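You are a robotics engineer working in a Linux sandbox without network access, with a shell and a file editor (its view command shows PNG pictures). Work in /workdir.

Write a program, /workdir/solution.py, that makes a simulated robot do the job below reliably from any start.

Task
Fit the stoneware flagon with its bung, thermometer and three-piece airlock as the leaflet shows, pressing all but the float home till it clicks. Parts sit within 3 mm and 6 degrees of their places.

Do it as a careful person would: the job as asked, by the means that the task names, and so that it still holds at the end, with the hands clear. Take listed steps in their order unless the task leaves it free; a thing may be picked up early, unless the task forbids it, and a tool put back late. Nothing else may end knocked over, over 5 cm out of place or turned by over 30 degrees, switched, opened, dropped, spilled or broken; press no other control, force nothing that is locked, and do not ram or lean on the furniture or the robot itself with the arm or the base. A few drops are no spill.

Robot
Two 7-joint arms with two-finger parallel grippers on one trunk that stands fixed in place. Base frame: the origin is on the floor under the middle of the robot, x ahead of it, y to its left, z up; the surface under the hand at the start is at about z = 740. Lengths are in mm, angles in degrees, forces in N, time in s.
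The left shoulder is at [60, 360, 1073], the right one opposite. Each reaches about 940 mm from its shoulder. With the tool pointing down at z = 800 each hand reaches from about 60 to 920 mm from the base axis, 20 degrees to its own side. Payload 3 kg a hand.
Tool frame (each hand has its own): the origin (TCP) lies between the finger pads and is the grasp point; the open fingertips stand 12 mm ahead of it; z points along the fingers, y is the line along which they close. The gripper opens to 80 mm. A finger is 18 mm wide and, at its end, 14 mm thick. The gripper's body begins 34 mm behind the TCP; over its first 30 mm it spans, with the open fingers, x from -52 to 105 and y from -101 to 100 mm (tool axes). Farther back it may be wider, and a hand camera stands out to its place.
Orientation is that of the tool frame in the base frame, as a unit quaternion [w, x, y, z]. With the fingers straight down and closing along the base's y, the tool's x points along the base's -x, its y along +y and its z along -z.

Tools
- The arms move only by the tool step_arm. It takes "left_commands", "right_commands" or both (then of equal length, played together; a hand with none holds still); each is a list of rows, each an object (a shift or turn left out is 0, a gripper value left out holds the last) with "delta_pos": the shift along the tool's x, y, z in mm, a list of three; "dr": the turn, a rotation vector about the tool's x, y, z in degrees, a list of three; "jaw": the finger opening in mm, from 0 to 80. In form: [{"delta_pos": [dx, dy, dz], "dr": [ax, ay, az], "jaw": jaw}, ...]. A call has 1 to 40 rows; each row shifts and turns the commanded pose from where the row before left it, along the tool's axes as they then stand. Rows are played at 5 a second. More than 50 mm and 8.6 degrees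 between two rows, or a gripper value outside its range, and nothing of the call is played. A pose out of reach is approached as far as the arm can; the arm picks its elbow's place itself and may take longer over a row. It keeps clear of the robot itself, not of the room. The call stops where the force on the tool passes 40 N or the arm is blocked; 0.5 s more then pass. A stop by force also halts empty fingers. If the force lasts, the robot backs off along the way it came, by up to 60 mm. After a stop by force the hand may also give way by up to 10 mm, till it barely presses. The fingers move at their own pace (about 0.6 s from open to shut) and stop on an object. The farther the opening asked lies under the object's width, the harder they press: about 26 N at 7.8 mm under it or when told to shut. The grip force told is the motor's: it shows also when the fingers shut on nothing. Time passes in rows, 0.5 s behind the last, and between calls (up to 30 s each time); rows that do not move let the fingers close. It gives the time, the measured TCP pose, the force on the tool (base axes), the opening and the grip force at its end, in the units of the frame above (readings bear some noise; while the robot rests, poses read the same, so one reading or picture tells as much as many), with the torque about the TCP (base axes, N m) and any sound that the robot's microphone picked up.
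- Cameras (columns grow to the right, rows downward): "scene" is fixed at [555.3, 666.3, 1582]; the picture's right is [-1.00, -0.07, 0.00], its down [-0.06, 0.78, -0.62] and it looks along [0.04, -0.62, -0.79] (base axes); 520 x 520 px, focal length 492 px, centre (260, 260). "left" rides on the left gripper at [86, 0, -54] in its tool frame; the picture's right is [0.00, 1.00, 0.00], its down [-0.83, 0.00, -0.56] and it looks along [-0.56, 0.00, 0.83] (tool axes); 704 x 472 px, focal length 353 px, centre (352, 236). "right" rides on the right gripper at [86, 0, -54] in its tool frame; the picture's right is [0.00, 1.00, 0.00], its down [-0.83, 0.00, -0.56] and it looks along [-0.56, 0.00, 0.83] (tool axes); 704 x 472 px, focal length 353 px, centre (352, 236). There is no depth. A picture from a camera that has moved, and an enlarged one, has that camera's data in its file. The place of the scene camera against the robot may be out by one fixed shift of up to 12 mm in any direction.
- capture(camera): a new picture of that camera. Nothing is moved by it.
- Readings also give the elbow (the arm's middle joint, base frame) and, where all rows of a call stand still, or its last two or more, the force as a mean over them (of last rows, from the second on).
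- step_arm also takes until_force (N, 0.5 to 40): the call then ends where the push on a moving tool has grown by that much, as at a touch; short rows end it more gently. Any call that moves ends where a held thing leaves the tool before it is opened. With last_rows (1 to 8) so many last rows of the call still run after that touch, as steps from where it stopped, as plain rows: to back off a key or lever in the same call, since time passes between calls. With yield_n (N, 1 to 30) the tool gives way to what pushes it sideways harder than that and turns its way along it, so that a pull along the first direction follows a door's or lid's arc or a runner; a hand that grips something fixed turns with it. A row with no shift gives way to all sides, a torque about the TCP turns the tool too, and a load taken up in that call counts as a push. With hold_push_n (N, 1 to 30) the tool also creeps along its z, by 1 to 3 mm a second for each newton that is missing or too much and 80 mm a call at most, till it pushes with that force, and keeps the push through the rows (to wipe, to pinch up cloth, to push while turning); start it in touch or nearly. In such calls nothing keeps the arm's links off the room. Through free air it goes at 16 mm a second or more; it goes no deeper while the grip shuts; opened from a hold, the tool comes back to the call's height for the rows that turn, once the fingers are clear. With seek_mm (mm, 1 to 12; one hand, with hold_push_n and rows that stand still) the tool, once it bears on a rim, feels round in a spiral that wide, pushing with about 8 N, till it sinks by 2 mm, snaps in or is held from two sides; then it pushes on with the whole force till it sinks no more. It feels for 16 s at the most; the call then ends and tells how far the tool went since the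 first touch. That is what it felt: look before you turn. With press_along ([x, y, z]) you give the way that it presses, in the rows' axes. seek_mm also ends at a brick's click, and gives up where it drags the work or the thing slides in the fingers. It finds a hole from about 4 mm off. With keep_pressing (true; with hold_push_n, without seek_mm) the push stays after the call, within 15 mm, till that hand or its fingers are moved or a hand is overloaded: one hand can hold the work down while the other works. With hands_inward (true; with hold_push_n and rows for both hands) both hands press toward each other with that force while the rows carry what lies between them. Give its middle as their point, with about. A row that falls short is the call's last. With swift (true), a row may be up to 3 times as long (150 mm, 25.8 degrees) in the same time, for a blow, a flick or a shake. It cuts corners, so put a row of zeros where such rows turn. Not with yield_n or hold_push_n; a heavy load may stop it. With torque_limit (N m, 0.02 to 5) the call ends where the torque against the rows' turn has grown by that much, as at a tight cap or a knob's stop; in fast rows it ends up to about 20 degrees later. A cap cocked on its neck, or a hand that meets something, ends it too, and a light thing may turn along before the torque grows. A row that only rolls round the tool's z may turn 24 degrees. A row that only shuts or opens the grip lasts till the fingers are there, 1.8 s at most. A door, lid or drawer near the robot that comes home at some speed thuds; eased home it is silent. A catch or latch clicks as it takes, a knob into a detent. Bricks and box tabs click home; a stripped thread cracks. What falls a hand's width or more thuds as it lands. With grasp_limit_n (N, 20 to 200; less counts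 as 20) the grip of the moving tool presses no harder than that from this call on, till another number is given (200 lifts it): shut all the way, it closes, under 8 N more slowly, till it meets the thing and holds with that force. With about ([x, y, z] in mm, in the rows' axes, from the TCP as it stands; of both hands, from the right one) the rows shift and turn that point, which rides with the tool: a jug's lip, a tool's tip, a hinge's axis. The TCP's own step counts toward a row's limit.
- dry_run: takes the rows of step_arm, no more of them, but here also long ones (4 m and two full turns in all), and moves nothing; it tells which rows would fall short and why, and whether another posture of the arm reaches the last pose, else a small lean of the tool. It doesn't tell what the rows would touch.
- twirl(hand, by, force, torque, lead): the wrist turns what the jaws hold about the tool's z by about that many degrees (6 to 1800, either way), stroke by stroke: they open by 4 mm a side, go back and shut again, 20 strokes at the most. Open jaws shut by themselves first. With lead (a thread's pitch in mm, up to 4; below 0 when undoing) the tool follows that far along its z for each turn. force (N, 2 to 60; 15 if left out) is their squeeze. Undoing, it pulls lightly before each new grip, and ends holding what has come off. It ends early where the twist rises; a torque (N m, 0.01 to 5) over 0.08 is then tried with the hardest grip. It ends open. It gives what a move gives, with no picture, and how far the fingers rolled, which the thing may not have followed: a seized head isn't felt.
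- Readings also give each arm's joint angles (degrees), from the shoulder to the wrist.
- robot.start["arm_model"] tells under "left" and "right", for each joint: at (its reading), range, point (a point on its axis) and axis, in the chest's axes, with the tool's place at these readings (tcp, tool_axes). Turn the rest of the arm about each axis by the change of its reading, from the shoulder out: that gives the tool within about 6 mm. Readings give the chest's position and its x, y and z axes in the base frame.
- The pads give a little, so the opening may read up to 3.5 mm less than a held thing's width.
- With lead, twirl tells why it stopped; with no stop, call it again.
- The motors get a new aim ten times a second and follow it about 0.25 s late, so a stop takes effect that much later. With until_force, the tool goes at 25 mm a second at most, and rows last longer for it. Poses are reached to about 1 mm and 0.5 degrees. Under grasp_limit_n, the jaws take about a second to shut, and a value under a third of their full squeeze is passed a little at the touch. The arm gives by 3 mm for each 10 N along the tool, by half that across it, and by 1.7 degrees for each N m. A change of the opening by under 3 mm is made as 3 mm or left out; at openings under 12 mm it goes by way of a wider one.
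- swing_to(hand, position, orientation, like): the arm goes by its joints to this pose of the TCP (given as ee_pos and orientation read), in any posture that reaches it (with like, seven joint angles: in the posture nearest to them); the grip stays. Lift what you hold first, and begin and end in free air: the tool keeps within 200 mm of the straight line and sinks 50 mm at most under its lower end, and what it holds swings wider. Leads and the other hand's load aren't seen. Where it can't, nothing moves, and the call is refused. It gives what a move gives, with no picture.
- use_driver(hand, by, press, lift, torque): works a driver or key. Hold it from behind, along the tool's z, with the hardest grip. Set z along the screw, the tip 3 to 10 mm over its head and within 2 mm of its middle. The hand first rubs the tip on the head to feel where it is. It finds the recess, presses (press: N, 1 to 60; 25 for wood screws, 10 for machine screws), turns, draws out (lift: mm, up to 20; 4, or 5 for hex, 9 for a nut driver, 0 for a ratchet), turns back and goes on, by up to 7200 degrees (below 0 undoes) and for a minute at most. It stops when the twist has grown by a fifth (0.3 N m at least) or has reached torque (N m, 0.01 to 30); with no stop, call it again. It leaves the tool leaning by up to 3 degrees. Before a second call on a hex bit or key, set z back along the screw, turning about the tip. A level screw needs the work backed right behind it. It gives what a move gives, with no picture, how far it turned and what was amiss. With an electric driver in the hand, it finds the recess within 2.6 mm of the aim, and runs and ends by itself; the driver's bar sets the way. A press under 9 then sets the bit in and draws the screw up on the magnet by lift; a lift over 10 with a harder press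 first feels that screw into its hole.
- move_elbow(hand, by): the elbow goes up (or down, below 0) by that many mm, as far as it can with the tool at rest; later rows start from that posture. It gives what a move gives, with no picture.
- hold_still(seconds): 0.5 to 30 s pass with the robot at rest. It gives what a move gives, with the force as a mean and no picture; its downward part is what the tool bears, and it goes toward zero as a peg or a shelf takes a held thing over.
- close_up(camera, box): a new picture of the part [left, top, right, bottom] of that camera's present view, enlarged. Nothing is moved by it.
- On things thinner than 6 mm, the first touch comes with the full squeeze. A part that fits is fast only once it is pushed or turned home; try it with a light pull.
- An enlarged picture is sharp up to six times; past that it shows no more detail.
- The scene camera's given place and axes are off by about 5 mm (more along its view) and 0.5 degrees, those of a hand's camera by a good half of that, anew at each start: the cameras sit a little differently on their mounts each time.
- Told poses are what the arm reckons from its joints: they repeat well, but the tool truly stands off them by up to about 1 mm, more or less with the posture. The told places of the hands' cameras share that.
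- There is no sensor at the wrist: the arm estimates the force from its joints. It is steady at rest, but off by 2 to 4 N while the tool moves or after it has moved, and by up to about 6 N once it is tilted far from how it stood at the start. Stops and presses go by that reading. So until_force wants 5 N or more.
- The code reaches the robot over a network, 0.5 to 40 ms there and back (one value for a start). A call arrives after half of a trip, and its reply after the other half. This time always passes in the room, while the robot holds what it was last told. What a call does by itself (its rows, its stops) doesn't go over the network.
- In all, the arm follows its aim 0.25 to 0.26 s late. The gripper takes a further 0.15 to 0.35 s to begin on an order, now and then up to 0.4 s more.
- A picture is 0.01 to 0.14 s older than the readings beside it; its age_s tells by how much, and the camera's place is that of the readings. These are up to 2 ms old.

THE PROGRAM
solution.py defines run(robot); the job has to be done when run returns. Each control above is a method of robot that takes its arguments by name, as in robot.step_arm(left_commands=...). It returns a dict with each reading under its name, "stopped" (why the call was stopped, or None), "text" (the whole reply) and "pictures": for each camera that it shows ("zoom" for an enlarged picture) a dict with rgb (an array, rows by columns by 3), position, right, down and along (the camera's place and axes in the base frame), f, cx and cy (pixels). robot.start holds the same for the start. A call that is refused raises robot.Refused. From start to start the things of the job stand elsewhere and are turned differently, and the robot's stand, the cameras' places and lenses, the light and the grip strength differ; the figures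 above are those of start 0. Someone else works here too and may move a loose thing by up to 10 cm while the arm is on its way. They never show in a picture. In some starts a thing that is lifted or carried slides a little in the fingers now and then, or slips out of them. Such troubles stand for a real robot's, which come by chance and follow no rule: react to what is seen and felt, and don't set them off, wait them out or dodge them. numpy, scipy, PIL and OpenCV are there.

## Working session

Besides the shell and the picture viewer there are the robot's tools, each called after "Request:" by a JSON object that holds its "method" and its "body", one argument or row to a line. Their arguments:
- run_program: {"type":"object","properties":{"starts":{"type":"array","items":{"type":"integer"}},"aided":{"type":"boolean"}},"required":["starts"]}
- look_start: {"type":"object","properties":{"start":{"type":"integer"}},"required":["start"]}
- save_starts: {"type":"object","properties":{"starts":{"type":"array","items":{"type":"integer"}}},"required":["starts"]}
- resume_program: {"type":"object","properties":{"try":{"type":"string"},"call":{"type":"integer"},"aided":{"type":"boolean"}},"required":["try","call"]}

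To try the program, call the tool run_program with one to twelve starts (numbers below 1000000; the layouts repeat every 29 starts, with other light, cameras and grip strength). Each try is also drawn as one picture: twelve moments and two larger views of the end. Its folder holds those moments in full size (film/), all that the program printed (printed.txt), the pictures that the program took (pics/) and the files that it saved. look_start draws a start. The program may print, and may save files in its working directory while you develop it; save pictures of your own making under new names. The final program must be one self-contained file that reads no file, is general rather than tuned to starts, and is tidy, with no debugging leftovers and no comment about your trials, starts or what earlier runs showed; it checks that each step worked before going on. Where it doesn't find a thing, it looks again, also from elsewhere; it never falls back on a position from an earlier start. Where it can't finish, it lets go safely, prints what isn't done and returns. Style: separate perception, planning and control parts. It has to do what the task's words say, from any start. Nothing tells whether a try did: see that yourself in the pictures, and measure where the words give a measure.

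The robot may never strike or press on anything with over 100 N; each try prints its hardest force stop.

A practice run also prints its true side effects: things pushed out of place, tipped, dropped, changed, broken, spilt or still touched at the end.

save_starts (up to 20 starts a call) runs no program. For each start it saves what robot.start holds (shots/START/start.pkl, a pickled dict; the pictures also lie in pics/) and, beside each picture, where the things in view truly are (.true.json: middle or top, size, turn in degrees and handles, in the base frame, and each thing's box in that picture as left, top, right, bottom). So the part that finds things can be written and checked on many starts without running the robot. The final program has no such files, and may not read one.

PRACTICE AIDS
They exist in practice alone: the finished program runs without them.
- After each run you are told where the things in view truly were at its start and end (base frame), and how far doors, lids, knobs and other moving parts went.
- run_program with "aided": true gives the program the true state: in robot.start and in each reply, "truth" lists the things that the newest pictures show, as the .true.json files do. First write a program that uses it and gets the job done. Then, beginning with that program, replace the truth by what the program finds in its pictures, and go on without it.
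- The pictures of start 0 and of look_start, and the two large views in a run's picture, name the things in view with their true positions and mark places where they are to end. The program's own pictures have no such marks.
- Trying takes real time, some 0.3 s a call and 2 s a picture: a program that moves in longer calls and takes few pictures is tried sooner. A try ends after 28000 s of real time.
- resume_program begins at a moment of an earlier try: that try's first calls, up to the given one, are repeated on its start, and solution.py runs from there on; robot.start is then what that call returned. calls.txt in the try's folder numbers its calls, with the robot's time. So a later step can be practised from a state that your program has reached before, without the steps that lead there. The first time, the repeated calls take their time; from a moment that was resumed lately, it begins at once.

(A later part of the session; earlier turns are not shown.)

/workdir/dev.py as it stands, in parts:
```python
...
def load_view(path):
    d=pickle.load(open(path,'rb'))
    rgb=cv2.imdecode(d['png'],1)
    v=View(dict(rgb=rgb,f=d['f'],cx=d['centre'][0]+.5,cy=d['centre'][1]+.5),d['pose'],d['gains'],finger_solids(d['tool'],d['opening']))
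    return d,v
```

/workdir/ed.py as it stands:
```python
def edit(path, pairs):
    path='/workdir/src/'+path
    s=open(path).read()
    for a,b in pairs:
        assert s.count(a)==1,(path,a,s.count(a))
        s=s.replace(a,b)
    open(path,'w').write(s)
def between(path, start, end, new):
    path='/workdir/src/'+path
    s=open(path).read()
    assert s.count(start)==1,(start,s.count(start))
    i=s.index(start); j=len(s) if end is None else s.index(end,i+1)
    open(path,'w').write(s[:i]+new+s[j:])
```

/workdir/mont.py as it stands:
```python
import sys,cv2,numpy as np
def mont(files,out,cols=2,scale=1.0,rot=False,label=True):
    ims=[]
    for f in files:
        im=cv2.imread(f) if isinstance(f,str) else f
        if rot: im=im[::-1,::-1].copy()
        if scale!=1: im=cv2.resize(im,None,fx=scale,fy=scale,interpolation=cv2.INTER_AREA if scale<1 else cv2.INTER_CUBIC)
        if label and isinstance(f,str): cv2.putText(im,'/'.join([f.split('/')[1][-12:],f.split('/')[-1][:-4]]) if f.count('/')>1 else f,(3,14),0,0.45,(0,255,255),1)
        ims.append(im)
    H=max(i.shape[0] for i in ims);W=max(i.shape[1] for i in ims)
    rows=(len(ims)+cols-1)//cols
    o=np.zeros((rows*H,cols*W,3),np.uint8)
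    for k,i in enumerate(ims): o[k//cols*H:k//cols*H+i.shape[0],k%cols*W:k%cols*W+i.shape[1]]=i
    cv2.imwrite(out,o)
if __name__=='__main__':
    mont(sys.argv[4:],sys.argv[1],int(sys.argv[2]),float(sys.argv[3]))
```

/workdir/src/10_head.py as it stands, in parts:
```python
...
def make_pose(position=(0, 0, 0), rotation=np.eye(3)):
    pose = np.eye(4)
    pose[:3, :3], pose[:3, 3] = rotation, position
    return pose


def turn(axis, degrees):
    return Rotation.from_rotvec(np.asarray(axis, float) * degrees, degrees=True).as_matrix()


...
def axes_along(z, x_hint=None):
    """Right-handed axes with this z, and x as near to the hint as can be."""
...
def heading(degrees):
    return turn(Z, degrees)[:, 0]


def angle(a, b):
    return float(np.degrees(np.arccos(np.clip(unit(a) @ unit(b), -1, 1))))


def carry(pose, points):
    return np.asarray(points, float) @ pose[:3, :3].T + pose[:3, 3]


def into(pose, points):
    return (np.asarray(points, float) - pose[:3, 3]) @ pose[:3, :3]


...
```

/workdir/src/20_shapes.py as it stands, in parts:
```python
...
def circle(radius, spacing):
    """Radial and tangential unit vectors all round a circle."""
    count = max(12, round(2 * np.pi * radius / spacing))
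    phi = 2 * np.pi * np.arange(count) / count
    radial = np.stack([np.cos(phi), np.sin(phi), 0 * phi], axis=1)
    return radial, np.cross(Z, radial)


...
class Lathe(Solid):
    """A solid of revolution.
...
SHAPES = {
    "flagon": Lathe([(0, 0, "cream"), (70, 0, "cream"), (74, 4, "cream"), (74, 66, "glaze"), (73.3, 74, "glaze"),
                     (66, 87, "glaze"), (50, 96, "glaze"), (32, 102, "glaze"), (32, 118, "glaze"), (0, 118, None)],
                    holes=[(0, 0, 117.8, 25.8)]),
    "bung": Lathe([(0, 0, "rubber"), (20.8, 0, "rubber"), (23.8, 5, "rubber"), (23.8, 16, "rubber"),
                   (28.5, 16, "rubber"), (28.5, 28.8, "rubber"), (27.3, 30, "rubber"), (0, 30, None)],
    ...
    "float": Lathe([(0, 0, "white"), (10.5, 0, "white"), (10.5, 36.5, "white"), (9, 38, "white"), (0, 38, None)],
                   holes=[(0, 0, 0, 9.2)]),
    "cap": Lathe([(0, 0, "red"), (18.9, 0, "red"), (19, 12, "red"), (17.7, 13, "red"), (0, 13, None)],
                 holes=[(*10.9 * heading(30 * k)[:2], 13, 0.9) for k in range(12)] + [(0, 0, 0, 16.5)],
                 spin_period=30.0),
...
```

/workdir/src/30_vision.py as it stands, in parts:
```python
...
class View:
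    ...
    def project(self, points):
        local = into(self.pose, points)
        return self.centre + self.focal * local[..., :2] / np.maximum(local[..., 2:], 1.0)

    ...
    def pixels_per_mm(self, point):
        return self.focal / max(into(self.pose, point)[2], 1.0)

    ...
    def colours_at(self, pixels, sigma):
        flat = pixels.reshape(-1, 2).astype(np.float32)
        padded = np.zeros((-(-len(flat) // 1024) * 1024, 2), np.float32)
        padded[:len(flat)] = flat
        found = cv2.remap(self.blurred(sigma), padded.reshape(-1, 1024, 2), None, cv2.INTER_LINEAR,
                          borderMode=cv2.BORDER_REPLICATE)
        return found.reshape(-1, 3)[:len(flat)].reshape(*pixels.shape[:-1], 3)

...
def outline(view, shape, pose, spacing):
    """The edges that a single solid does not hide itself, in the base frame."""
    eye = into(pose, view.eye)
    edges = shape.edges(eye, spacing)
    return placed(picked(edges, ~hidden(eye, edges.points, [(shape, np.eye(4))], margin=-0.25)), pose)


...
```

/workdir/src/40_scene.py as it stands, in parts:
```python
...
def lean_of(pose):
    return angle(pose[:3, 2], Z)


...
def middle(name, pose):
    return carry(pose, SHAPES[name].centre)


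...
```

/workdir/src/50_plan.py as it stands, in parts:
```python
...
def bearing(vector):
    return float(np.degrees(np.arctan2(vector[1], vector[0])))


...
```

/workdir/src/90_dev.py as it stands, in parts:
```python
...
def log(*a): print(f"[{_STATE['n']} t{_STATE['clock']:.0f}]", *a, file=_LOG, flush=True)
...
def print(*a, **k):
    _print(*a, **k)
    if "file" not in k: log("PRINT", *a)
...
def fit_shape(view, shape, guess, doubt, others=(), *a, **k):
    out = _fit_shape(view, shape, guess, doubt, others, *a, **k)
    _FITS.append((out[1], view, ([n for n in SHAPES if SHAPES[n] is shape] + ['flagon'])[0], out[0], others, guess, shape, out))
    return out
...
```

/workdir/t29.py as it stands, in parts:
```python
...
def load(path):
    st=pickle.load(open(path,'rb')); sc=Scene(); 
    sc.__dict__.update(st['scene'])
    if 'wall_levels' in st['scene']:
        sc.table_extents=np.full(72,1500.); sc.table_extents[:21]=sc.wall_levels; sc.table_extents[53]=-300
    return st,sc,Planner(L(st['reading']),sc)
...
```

View /workdir/v/m.png

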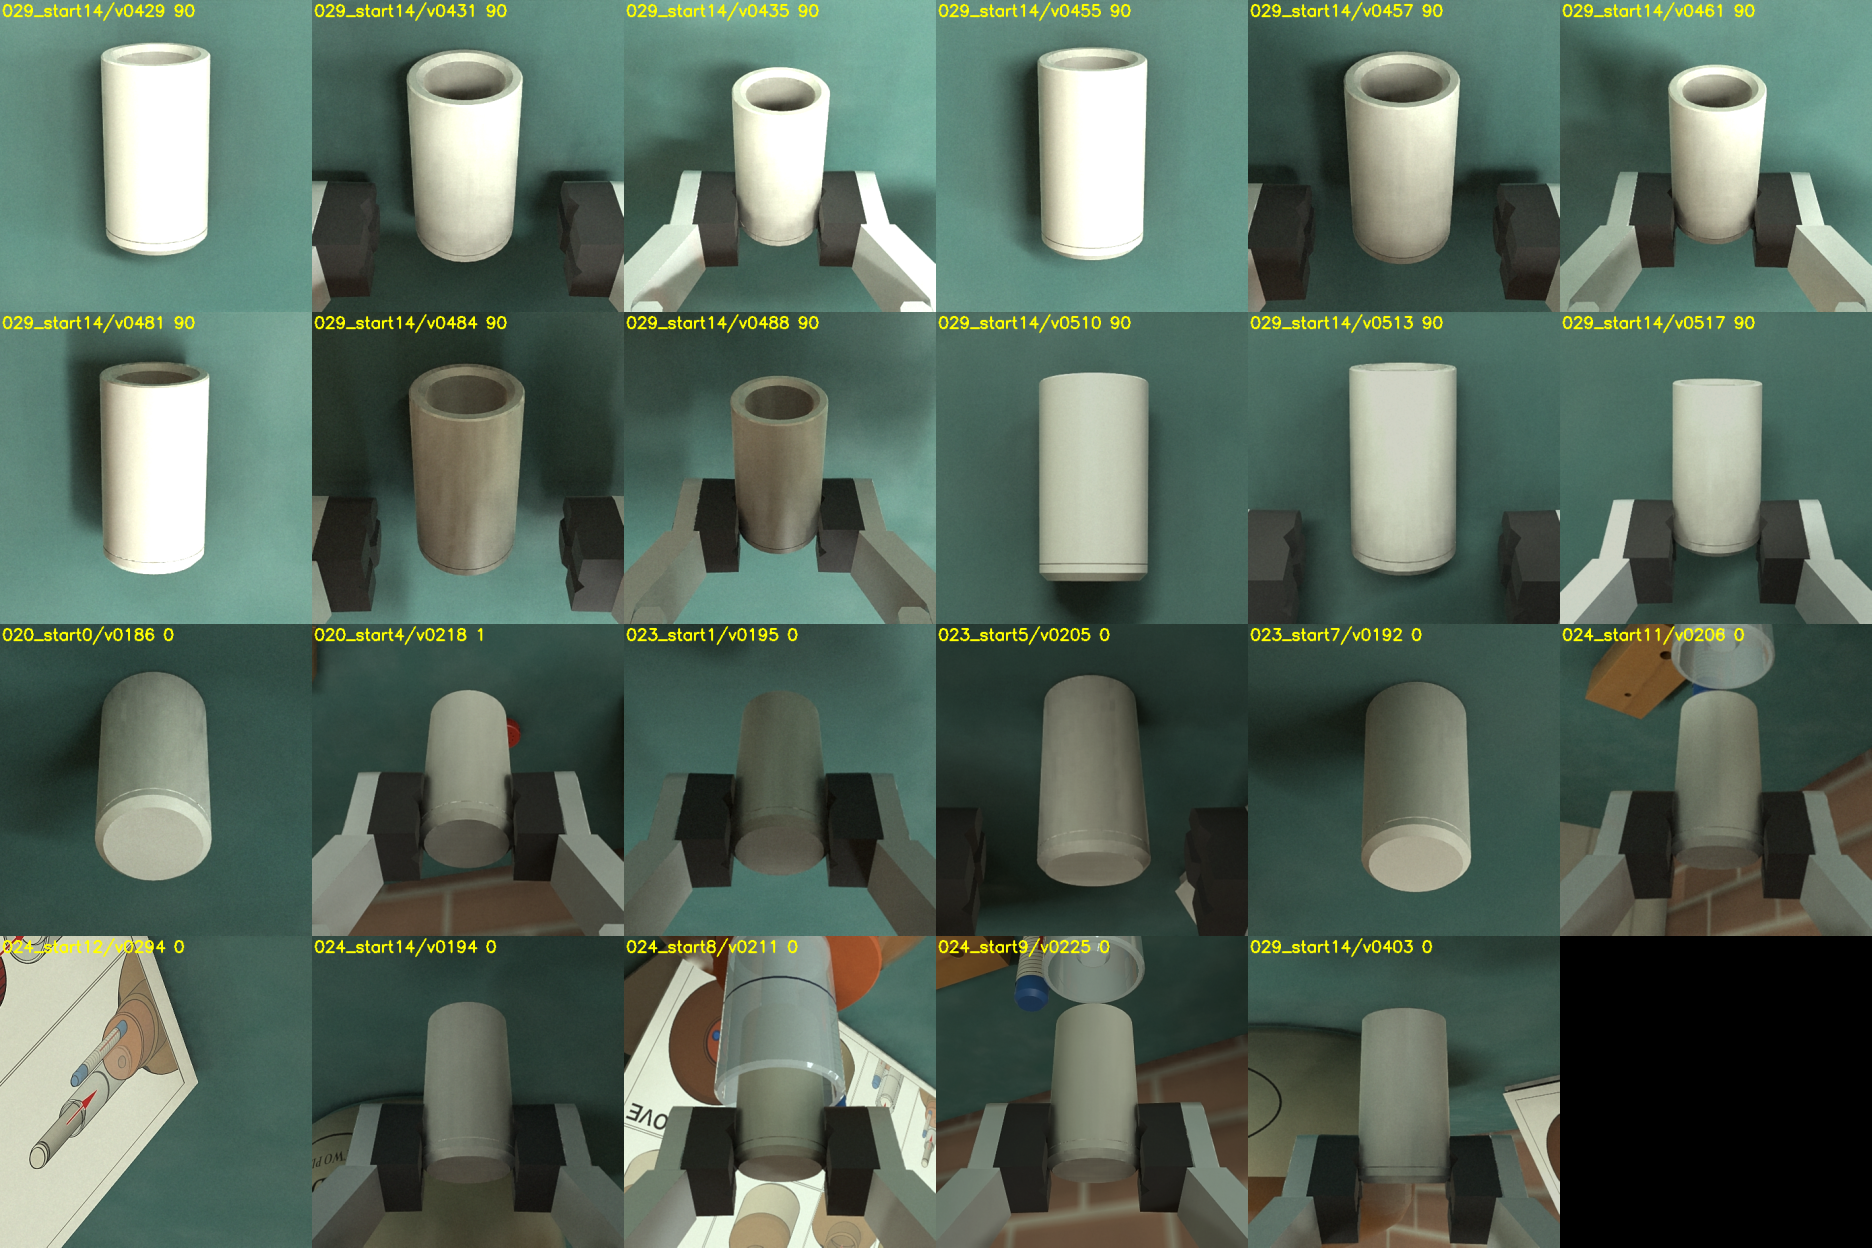

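```bash
cd /workdir && cat > t35.py <<'E'
from dev import *
from multiprocessing import Pool
L=[l for l in pickle.load(open('v/capviews.pkl','rb')) if l[2]!='find_at_seat' and l[3] is not None]
big=[l for l in L if '029' in l[0] and l[3]>150 and l[2]=='measure_hold']
L=[l for l in L if l not in big]+big[::5]
def unevenness(view,shape,pose):
    eye=into(pose,view.eye); height=shape.length*(eye[2]>shape.centre[2])
    elev=90-angle(eye-height*Z,Z)
    radial=circle(1,0.2)[0]
    points=carry(pose,np.linspace(0.65,0.92,6)[:,None,None]*shape.outline[-2,0]*radial+height*Z)
    sigma=0.2*view.pixels_per_mm(points[0,0])*abs(np.sin(np.radians(elev)))
    b=np.log(view.colours_at(view.project(points),sigma).mean(-1)+10)
    return elev,np.median(np.ptp(b,axis=0))
def one(l):
    f,name,m,t=l; d,v=load_view(f); P=d['fit']; others=[(SHAPES[k],p) for k,p in d['poses'].items() if k!=name]
    def flipped(p): return p@make_pose(Z*SHAPES[name].length,turn(X,180))
    if abs(t-90)>30:
        if (lean_of(P)>90)!=(t>90): P=flipped(P)
    elif name=='cap' and int(f[-8:-4]) in(685,689,693) and '029' in f: P=flipped(P)
    out=[]
    for g in (P,flipped(P)):
        if m=='confirm':
            lean=3.0 if abs(g[2,2])<0.9 else 0.05
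            fit=fit_shape(v,SHAPES[name],g,(8,8,0.05+lean/3,lean,lean,10),others,4)
        else: fit=fit_shape(v,SHAPES[name],g,(0.5,4,4,8,1.5,8),others,3.0,axes_along(g[:3,2],d['tool'][:3,1]))
        out.append(unevenness(v,SHAPES[name],fit.pose)[1])
    return name,unevenness(v,SHAPES[name],P)[0],out,f[5:],np.abs(middle(name,P)-d['truth'][name]['centre']).max()
with Pool(2) as p: R=p.map(one,L)
for name in('cap','float'):
    r=sorted([x for x in R if x[0]==name and x[4]<6],key=lambda x:x[1])
    print(name,' '.join(f'{x[1]:.0f}:{x[2][0]:.2f}/{x[2][1]:.2f}' for x in r))
E
python3 t35.py
```

```text
cap -90:0.30/0.36 -88:0.43/0.44 -81:0.42/0.42 -59:0.65/0.52 -21:0.50/0.50 -21:0.57/0.72 -20:0.43/0.46 -20:0.56/0.70 -20:0.58/0.65 -20:0.32/0.35 -20:0.39/0.41 -19:0.51/0.51 -19:0.62/0.58 -19:0.56/0.49 -19:0.54/0.56 -19:0.54/0.47 -17:0.50/0.32 -13:0.57/0.16 -12:0.48/0.14 -12:0.48/0.12 -11:0.53/0.12 -11:0.57/0.15 -9:0.43/0.12 -8:0.54/0.21 -7:0.25/0.23 -7:0.28/0.27 -6:0.12/0.11 -2:0.17/0.18 0:0.10/0.15 0:0.20/0.06 2:0.10/0.04 2:0.20/0.16 2:0.34/0.16 3:0.11/0.18 4:0.09/0.07 4:0.05/0.07 18:0.11/0.06 18:0.07/0.07 18:0.10/0.07 18:0.09/0.06 18:0.06/0.05 19:0.10/0.09 19:0.09/0.09 19:0.09/0.09 19:0.09/0.10 20:0.08/0.07 31:0.08/0.06 31:0.10/0.08 31:0.08/0.07 31:0.12/0.09 31:0.07/0.08 31:0.06/0.07 31:0.06/0.05 32:0.12/0.13 32:0.10/0.10 32:0.13/0.15 32:0.08/0.06 32:0.14/0.14 32:0.13/0.13 32:0.15/0.13 32:0.06/0.05 32:0.05/0.04 32:0.10/0.08 32:0.11/0.07 32:0.07/0.06 33:0.11/0.07 33:0.10/0.08 33:0.08/0.08 33:0.07/0.06 33:0.10/0.07 33:0.08/0.07 34:0.08/0.10 34:0.09/0.09 34:0.06/0.08 34:0.08/0.09 34:0.10/0.08 34:0.10/0.07 34:0.09/0.06 34:0.10/0.06 34:0.11/0.06 34:0.09/0.08 34:0.06/0.05 35:0.06/0.08 35:0.05/0.05 38:0.03/0.03 38:0.03/0.03 39:0.04/0.03 48:0.07/0.07 48:0.13/0.09 48:0.08/0.07 48:0.10/0.08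 48:0.12/0.08 49:0.05/0.04 50:0.04/0.03 50:0.03/0.03 50:0.02/0.01 63:0.01/0.01 64:0.03/0.03 64:0.02/0.02 64:0.02/0.02 64:0.04/0.04 64:0.03/0.02 64:0.03/0.02 65:0.02/0.01 65:0.02/0.01 65:0.02/0.02 65:0.02/0.02 65:0.01/0.01 80:0.01/0.01 80:0.01/0.01
float -29:0.25/0.28 -29:0.18/0.17 -29:0.13/0.31 -29:0.13/0.21 -28:0.21/0.24 -28:0.16/0.39 -13:0.23/0.14 -13:0.10/0.21 -13:0.10/0.16 -2:0.10/0.12 -1:0.08/0.11 -0:0.06/0.03 0:0.07/0.14 0:0.16/0.05 1:0.06/0.05 3:0.07/0.05 3:0.06/0.06 3:0.06/0.22 4:0.07/0.11 7:0.04/0.04 13:0.05/0.06 14:0.06/0.04 15:0.05/0.05 15:0.05/0.04 15:0.05/0.05 15:0.05/0.04 16:0.07/0.03 16:0.06/0.05 16:0.06/0.04 16:0.06/0.06 16:0.06/0.03 16:0.06/0.06 16:0.10/0.07 16:0.08/0.08 16:0.06/0.05 16:0.06/0.04 17:0.06/0.06 17:0.06/0.06 17:0.08/0.04 17:0.04/0.05 17:0.06/0.04 17:0.04/0.03 17:0.05/0.04 17:0.10/0.08 18:0.08/0.05 18:0.07/0.04 18:0.05/0.05 18:0.07/0.05 18:0.04/0.05 18:0.08/0.05 18:0.06/0.05 19:0.05/0.07 19:0.08/0.04 19:0.03/0.05 23:0.05/0.07 23:0.05/0.06 29:0.04/0.04 30:0.03/0.02 30:0.02/0.02 30:0.05/0.08 31:0.05/0.02 32:0.04/0.04 32:0.08/0.08 32:0.12/0.09 33:0.02/0.03 33:0.06/0.03 33:0.03/0.03 33:0.08/0.04 33:0.03/0.03 33:0.06/0.04 34:0.06/0.04 34:0.04/0.03 34:0.05/0.03 34:0.03/0.03 34:0.04/0.02 34:0.14/0.11 35:0.12/0.10 36:0.01/0.01 36:0.01/0.02 46:0.01/0.01 46:0.01/0.02 46:0.02/0.02 46:0.01/0.01 46:0.02/0.02 46:0.02/0.02 47:0.02/0.02 47:0.01/0.02 47:0.01/0.01 47:0.01/0.01 48:0.01/0.01 49:0.02/0.02 50:0.04/0.03 50:0.03/0.03 50:0.04/0.03 62:0.01/0.01 63:0.01/0.01 63:0.02/0.02 63:0.00/0.01 63:0.00/0.01 80:0.01/0.01
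```

```bash
cd /workdir && sed -i 's/np.linspace(0.65,0.92,6)/np.array([0.15,0.45,0.78,0.91])/' t35.py && python3 t35.py | tr ' ' '\n' | awk -F'[:/]' 'NF<3{print "\n"$0;next} ($1<-5)||($2>0.11)||($3>0.11){printf "%s ",$0}'
```

```text
cap
-90:0.38/0.34 -88:0.39/0.42 -81:0.47/0.42 -59:0.94/1.22 -21:0.70/0.65 -21:0.68/0.79 -20:0.51/0.53 -20:0.64/0.74 -20:0.66/0.77 -20:0.29/0.31 -20:0.46/0.44 -19:0.60/0.68 -19:0.57/0.66 -19:0.59/0.63 -19:0.66/0.74 -19:0.69/0.62 -17:0.40/0.42 -13:0.71/0.56 -12:0.73/0.54 -12:0.64/0.49 -11:0.73/0.49 -11:0.72/0.51 -9:0.84/0.49 -8:0.65/0.59 -7:0.56/0.54 -7:0.70/0.61 -6:0.62/0.39 -2:0.23/0.26 0:0.39/0.42 0:0.06/0.12 2:0.25/0.39 2:0.37/0.48 3:0.12/0.18 4:0.08/0.15 4:0.13/0.12 19:0.20/0.20 19:0.20/0.22 19:0.21/0.23 19:0.19/0.20 20:0.12/0.13 31:0.16/0.15 31:0.11/0.12 31:0.20/0.22 32:0.23/0.24 32:0.20/0.21 32:0.23/0.22 32:0.16/0.16 32:0.12/0.11 32:0.14/0.16 32:0.18/0.14 33:0.16/0.16 33:0.16/0.17 33:0.16/0.16 34:0.17/0.14 34:0.22/0.21 34:0.20/0.16 48:0.15/0.10 48:0.16/0.13 48:0.18/0.15 48:0.15/0.11 49:0.13/0.12 
float
-29:0.37/0.34 -29:0.50/0.54 -29:0.37/0.45 -29:0.30/0.32 -28:0.43/0.37 -28:0.33/0.41 -13:0.40/0.26 -13:0.20/0.34 -13:0.17/0.31 -2:0.14/0.18 -1:0.18/0.20 0:0.17/0.17 0:0.16/0.06 3:0.13/0.33 3:0.11/0.33 4:0.07/0.19 16:0.16/0.14 16:0.17/0.14 16:0.18/0.13 16:0.17/0.14 16:0.20/0.16 17:0.16/0.15 17:0.13/0.11 17:0.13/0.08 17:0.18/0.16 18:0.12/0.13 18:0.07/0.14 18:0.15/0.08 23:0.10/0.12 23:0.12/0.14 29:0.13/0.13 30:0.09/0.13 31:0.12/0.09 32:0.14/0.14 32:0.16/0.17 33:0.12/0.05 34:0.26/0.21 35:0.39/0.19 50:0.14/0.12 50:0.15/0.13 
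```

```bash
cd /workdir && python3 - <<'E'
s=open('t35.py').read()
s=s.replace("return elev,np.median(np.ptp(b,axis=0))","b=b+np.roll(b,len(radial)//2,axis=1)\n    return elev,np.median(np.ptp(b,axis=0))/2").replace("circle(1,0.2)","circle(1,0.196)")
open('t35.py','w').write(s)
E
python3 t35.py | tr ' ' '\n' | awk -F'[:/]' 'NF<3{print "\n"$0;next} ($1<-5)||($2>0.09)||($3>0.09){printf "%s ",$0}'
```

```text
cap
-90:0.56/0.55 -88:0.76/0.76 -81:0.78/0.80 -59:0.86/0.85 -21:0.75/0.69 -21:0.75/0.67 -20:0.53/0.51 -20:0.71/0.65 -20:0.66/0.68 -20:0.22/0.21 -20:0.50/0.50 -19:0.56/0.57 -19:0.66/0.62 -19:0.66/0.72 -19:0.67/0.61 -19:0.70/0.65 -17:0.38/0.32 -13:0.63/0.45 -12:0.63/0.42 -12:0.65/0.40 -11:0.59/0.41 -11:0.64/0.45 -9:0.73/0.47 -8:0.80/0.37 -7:0.51/0.35 -7:0.63/0.53 -6:0.60/0.28 -2:0.12/0.17 0:0.36/0.42 0:0.04/0.12 2:0.26/0.32 2:0.43/0.41 3:0.06/0.10 4:0.06/0.11 4:0.14/0.13 19:0.08/0.10 31:0.10/0.10 32:0.10/0.06 32:0.09/0.13 32:0.11/0.12 32:0.09/0.10 33:0.10/0.11 33:0.18/0.15 34:0.11/0.08 34:0.10/0.11 35:0.14/0.15 48:0.12/0.11 
float
-29:0.26/0.28 -29:0.35/0.36 -29:0.15/0.28 -29:0.25/0.28 -28:0.19/0.19 -28:0.14/0.36 -13:0.37/0.24 -13:0.14/0.31 -13:0.12/0.29 -2:0.13/0.28 -1:0.16/0.24 0:0.18/0.15 0:0.11/0.05 3:0.13/0.22 3:0.11/0.15 3:0.14/0.33 4:0.08/0.16 13:0.12/0.10 16:0.18/0.15 16:0.05/0.10 16:0.19/0.19 16:0.16/0.07 17:0.09/0.10 17:0.10/0.10 17:0.18/0.18 18:0.10/0.09 18:0.26/0.25 19:0.06/0.12 19:0.11/0.07 23:0.05/0.12 23:0.05/0.14 31:0.10/0.06 32:0.08/0.10 33:0.13/0.07 33:0.13/0.04 34:0.11/0.11 35:0.17/0.16 
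```

```bash
cd /workdir && cat > t36.py <<'E'
from dev import *
L=[l for l in pickle.load(open('v/capviews.pkl','rb')) if l[2]!='find_at_seat' and l[3] is not None and l[1]=='float']
R=[]
for f,name,m,t in L:
    d,v=load_view(f); P=d['fit']; shape=SHAPES[name]
    if np.abs(middle(name,P)-d['truth'][name]['centre']).max()>6: continue
    eye=into(P,v.eye); h=38*(eye[2]>19); elev=90-angle(eye-h*Z,Z)
    if abs(elev)<9: continue
    A=axes_along(Z,eye*[1,1,0]); g=np.linspace(-13,13,130); pts=(g[None,:,None]*A[:,1]+g[:,None,None]*A[:,0])+h*Z
    im=v.colours_at(v.project(carry(P,pts)),0.7); im=im/np.percentile(im[30:100,30:100],95)*200
    im=np.clip(im[:,:,::-1],0,255).astype('u1').copy(); cv2.circle(im,(65,65),41,(0,255,255),1)
    cv2.putText(im,f'{elev:.0f} {m[0]}',(2,12),0,0.45,(0,0,255),1); R.append((elev,im))
R.sort(key=lambda r:r[0]); mont([r[1] for r in R[:70]],'v/m.png',14)
E
python3 t36.py
```

```text
(no output)
```

View /workdir/v/m.png

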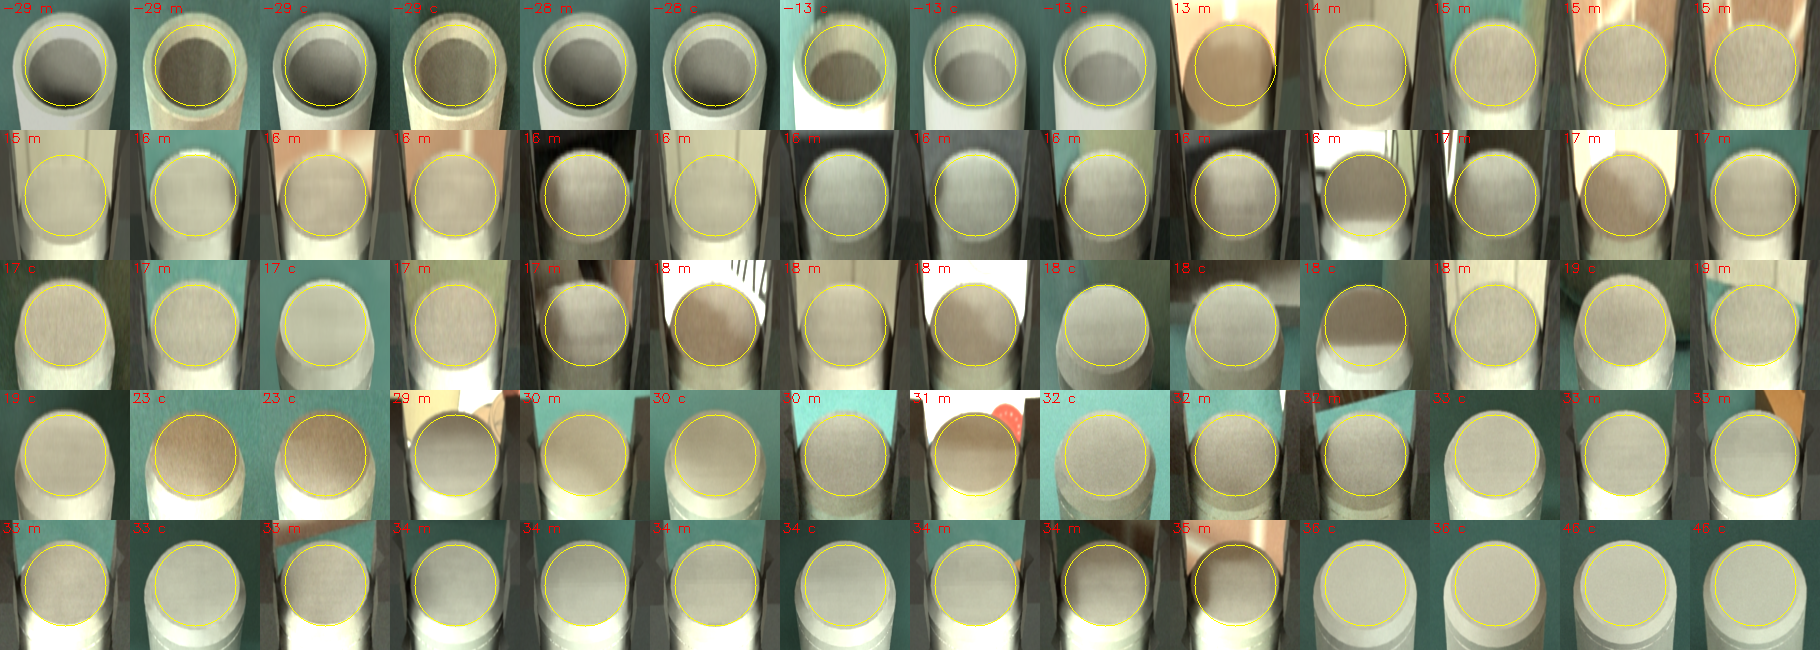

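```bash
cd /workdir && python3 - <<'E'
s=open('t35.py').read()
i=s.index('def unevenness'); j=s.index('def one')
s=s[:i]+'''def unevenness(view,shape,pose):
    eye=into(pose,view.eye); height=shape.length*(eye[2]>shape.centre[2]); up=Z*np.sign(eye[2]-height)
    elev=90-angle(eye-height*Z,Z); bore=7.4 if shape.length>20 else 15.6
    radial=np.array([heading(bearing(eye)+k) for k in range(70,291,10)])
    points=carry(pose,np.array([(bore+0.8)*radial-0.5*up,(bore-1.2)*radial-1.5*up])+height*Z)
    sigma=0.15*view.pixels_per_mm(points[0,0])
    b=np.log(view.colours_at(view.project(points),sigma).mean(-1)+10)
    return elev,np.median(np.abs(b[0]-b[1]))
'''+s[j:]
open('t35.py','w').write(s)
E
python3 t35.py | tr ' ' '\n' | awk -F'[:/]' 'NF<3{print "\n"$0;next} ($1<-5)||($2>0.06)||($3>0.06){printf "%s ",$0}'
```

```text
cap
-90:0.09/0.23 -88:0.84/0.88 -81:0.34/0.89 -59:0.33/0.36 -21:0.48/0.54 -21:0.63/0.68 -20:0.48/0.48 -20:0.62/0.70 -20:0.67/0.69 -20:0.37/0.38 -20:0.43/0.49 -19:0.57/0.56 -19:0.52/0.68 -19:0.58/0.60 -19:0.63/0.67 -19:0.53/0.63 -17:0.51/0.51 -13:0.54/0.55 -12:0.57/0.58 -12:0.50/0.58 -11:0.52/0.56 -11:0.49/0.53 -9:0.56/0.58 -8:0.48/0.52 -7:0.52/0.52 -7:0.55/0.56 -6:0.45/0.45 -2:0.13/0.16 0:0.11/0.10 2:0.40/0.39 2:0.70/0.54 3:0.30/0.28 19:0.08/0.07 19:0.07/0.08 19:0.08/0.09 19:0.07/0.07 31:0.08/0.09 31:0.07/0.07 31:0.07/0.08 32:0.05/0.07 32:0.06/0.09 32:0.07/0.07 32:0.06/0.07 32:0.06/0.07 33:0.07/0.06 34:0.06/0.07 34:0.07/0.09 34:0.08/0.06 48:0.08/0.08 48:0.07/0.07 48:0.07/0.06 
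float
-29:0.36/0.28 -29:0.58/0.43 -29:0.34/0.29 -29:0.36/0.21 -28:0.42/0.29 -28:0.31/0.23 -13:0.40/0.35 -13:0.23/0.21 -13:0.22/0.20 -2:0.08/0.13 -1:0.03/0.12 -0:0.03/0.68 0:0.30/0.84 0:0.02/0.18 3:0.39/0.22 3:0.30/0.36 3:0.34/0.18 4:0.39/0.10 7:0.21/0.21 13:0.10/0.10 14:0.06/0.07 16:0.10/0.12 16:0.11/0.10 16:0.12/0.10 16:0.12/0.13 16:0.10/0.12 17:0.16/0.13 17:0.07/0.07 17:0.08/0.06 17:0.09/0.08 18:0.11/0.13 18:0.09/0.05 18:0.10/0.09 18:0.09/0.08 18:0.07/0.06 23:0.08/0.08 29:0.13/0.11 30:0.08/0.09 32:0.07/0.11 32:0.08/0.11 33:0.08/0.06 34:0.08/0.08 34:0.20/0.19 35:0.26/0.22 
```

```bash
cd /workdir && cat > t37.py <<'E'
from dev import *
ims=[]
for f in ('029_start14/v0625','029_start14/v0629','028_start15/v0376','029_start14/v0621','029_start14/v1241','029_start14/v1404'):
    try: d,v=load_view(f'runs/{f}.pkl')
    except Exception as e: print(e); continue
    P=d['fit']
    if into(P,v.eye)[2]>0: P=P@make_pose(Z*13,turn(X,180))
    P=fit_shape(v,Lathe([(0,0,'red'),(18.5,0,'red'),(18.5,1.2,'red'),(18.8,1.2,'red'),(18.8,10.8,'red'),(18.5,10.8,'red'),(18.5,12,'red'),(17.5,13,'red'),(0,13,None)]),P,(3,3,.5,1,1,1)).pose
    eye=into(P,v.eye); A=axes_along(Z,eye*[1,1,0]); g=np.linspace(-20,20,600); pts=(g[None,:,None]*A[:,1]+g[:,None,None]*A[:,0])
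    im=v.colours_at(v.project(carry(P,pts)),0.7); im=(im/np.percentile(im,99))**.7*255
    im=np.clip(im[:,:,::-1],0,255).astype('u1').copy()
    for r in (14,15,16,17,18,19):
        for a in (0,90,180,270): cv2.ellipse(im,(300,300),(r*15,r*15),0,a-4,a+4,(0,255,255),1)
    ims.append(im)
mont(ims,'v/m.png',3)
E
python3 t37.py
```

```text
(no output)
```

View /workdir/v/m.png

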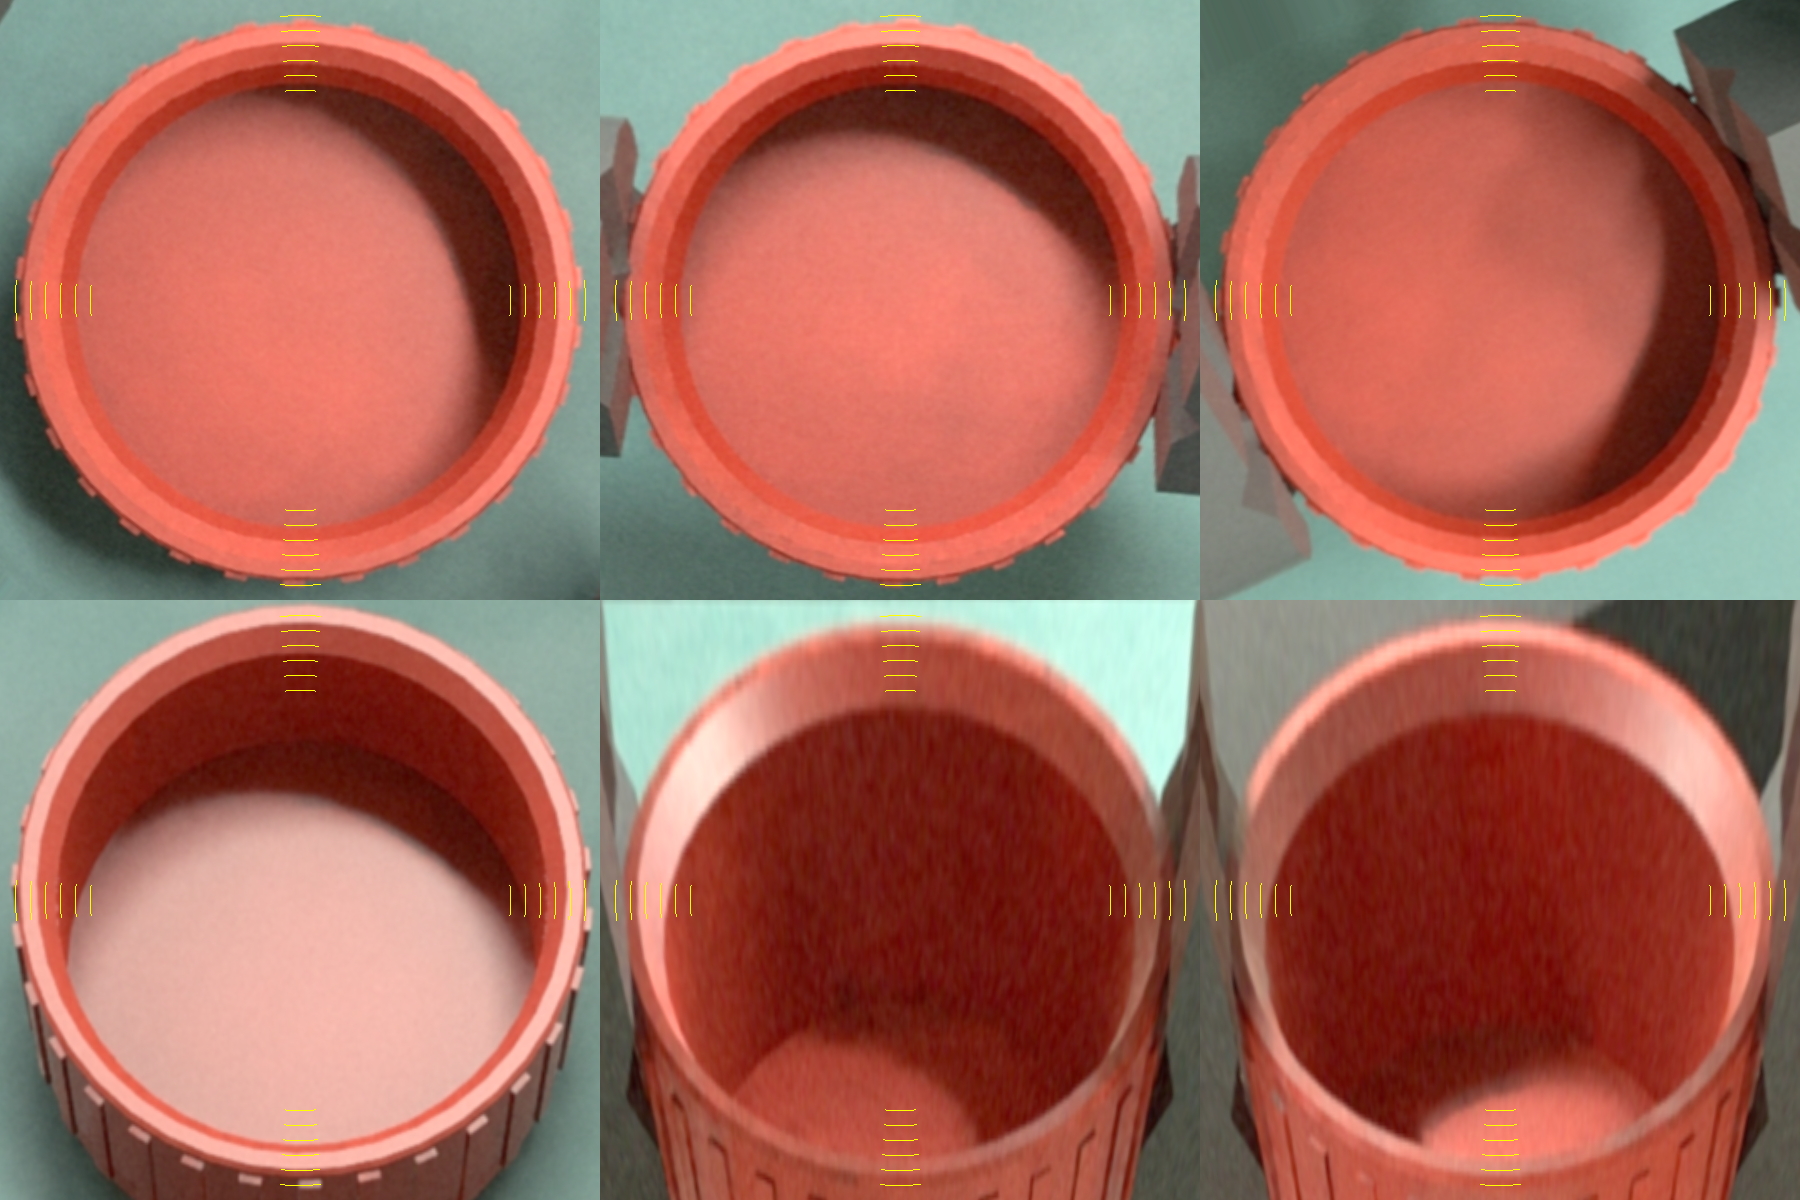

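```bash
cd /workdir && python3 - <<'E'
from ed import *
edit('20_shapes.py',[
("holes=[(0, 0, 0, 9.2)]","holes=[(0, 0, 1.5, 7.5)]"),
('''    "cap": Lathe([(0, 0, "red"), (18.9, 0, "red"), (19, 12, "red"), (17.7, 13, "red"), (0, 13, None)],''',
'''    "cap": Lathe([(0, 0, "red"), (18.5, 0, "red"), (18.9, 1.2, "red"), (18.9, 11, "red"), (18.5, 12, "red"),
                  (17.6, 13, "red"), (0, 13, None)],'''),
("[(0, 0, 0, 16.5)]","[(0, 0, 1.5, 15.9)]"),
])
s=open('t35.py').read()
s=s.replace("7.4 if shape.length>20 else 15.6","7.5 if shape.length>20 else 15.9").replace("(bore+0.8)*radial-0.5*up,(bore-1.2)*radial-1.5*up","(bore+0.7)*radial-0.7*up,(bore-0.7)*radial-1.5*up").replace("np.median(np.abs(b[0]-b[1]))","np.median(b[0]-b[1])")
open('t35.py','w').write(s)
E
python3 t35.py | tr ' ' '\n' | awk -F'[:/]' 'NF<3{print "\n"$0;next} ($1<-5)||($2>0.035)||($3>0.035){printf "%s ",$0}'
```

```text
cap
-90:0.24/0.24 -88:0.53/0.53 -81:0.45/0.45 -59:0.58/0.76 -21:0.68/0.58 -21:0.65/0.64 -20:0.52/0.52 -20:0.67/0.64 -20:0.71/0.68 -20:0.43/0.39 -20:0.55/0.49 -19:0.63/0.56 -19:0.73/0.71 -19:0.62/0.49 -19:0.65/0.62 -19:0.61/0.58 -17:0.52/0.51 -13:0.63/0.58 -12:0.65/0.61 -12:0.57/0.57 -11:0.57/0.56 -11:0.55/0.53 -9:0.56/0.57 -8:0.52/0.50 -7:0.50/0.49 -7:0.55/0.56 -6:0.41/0.42 0:0.02/0.12 0:-0.02/0.09 2:0.33/0.30 2:0.50/0.42 3:0.14/0.19 19:0.06/0.05 19:0.06/0.05 19:0.06/0.07 19:0.04/0.05 20:0.04/0.04 32:0.04/0.04 33:0.03/0.04 
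float
-29:0.34/0.15 -29:0.56/0.27 -29:0.31/-0.04 -29:0.38/0.04 -28:0.41/0.21 -28:0.31/-0.03 -13:0.36/0.26 -13:0.18/0.15 -13:0.20/0.17 3:0.36/0.25 3:0.26/-0.14 3:0.31/-0.04 7:0.16/0.14 16:0.06/0.05 16:0.04/0.06 18:0.08/0.07 18:0.07/0.08 18:0.08/0.06 32:0.04/0.03 
```

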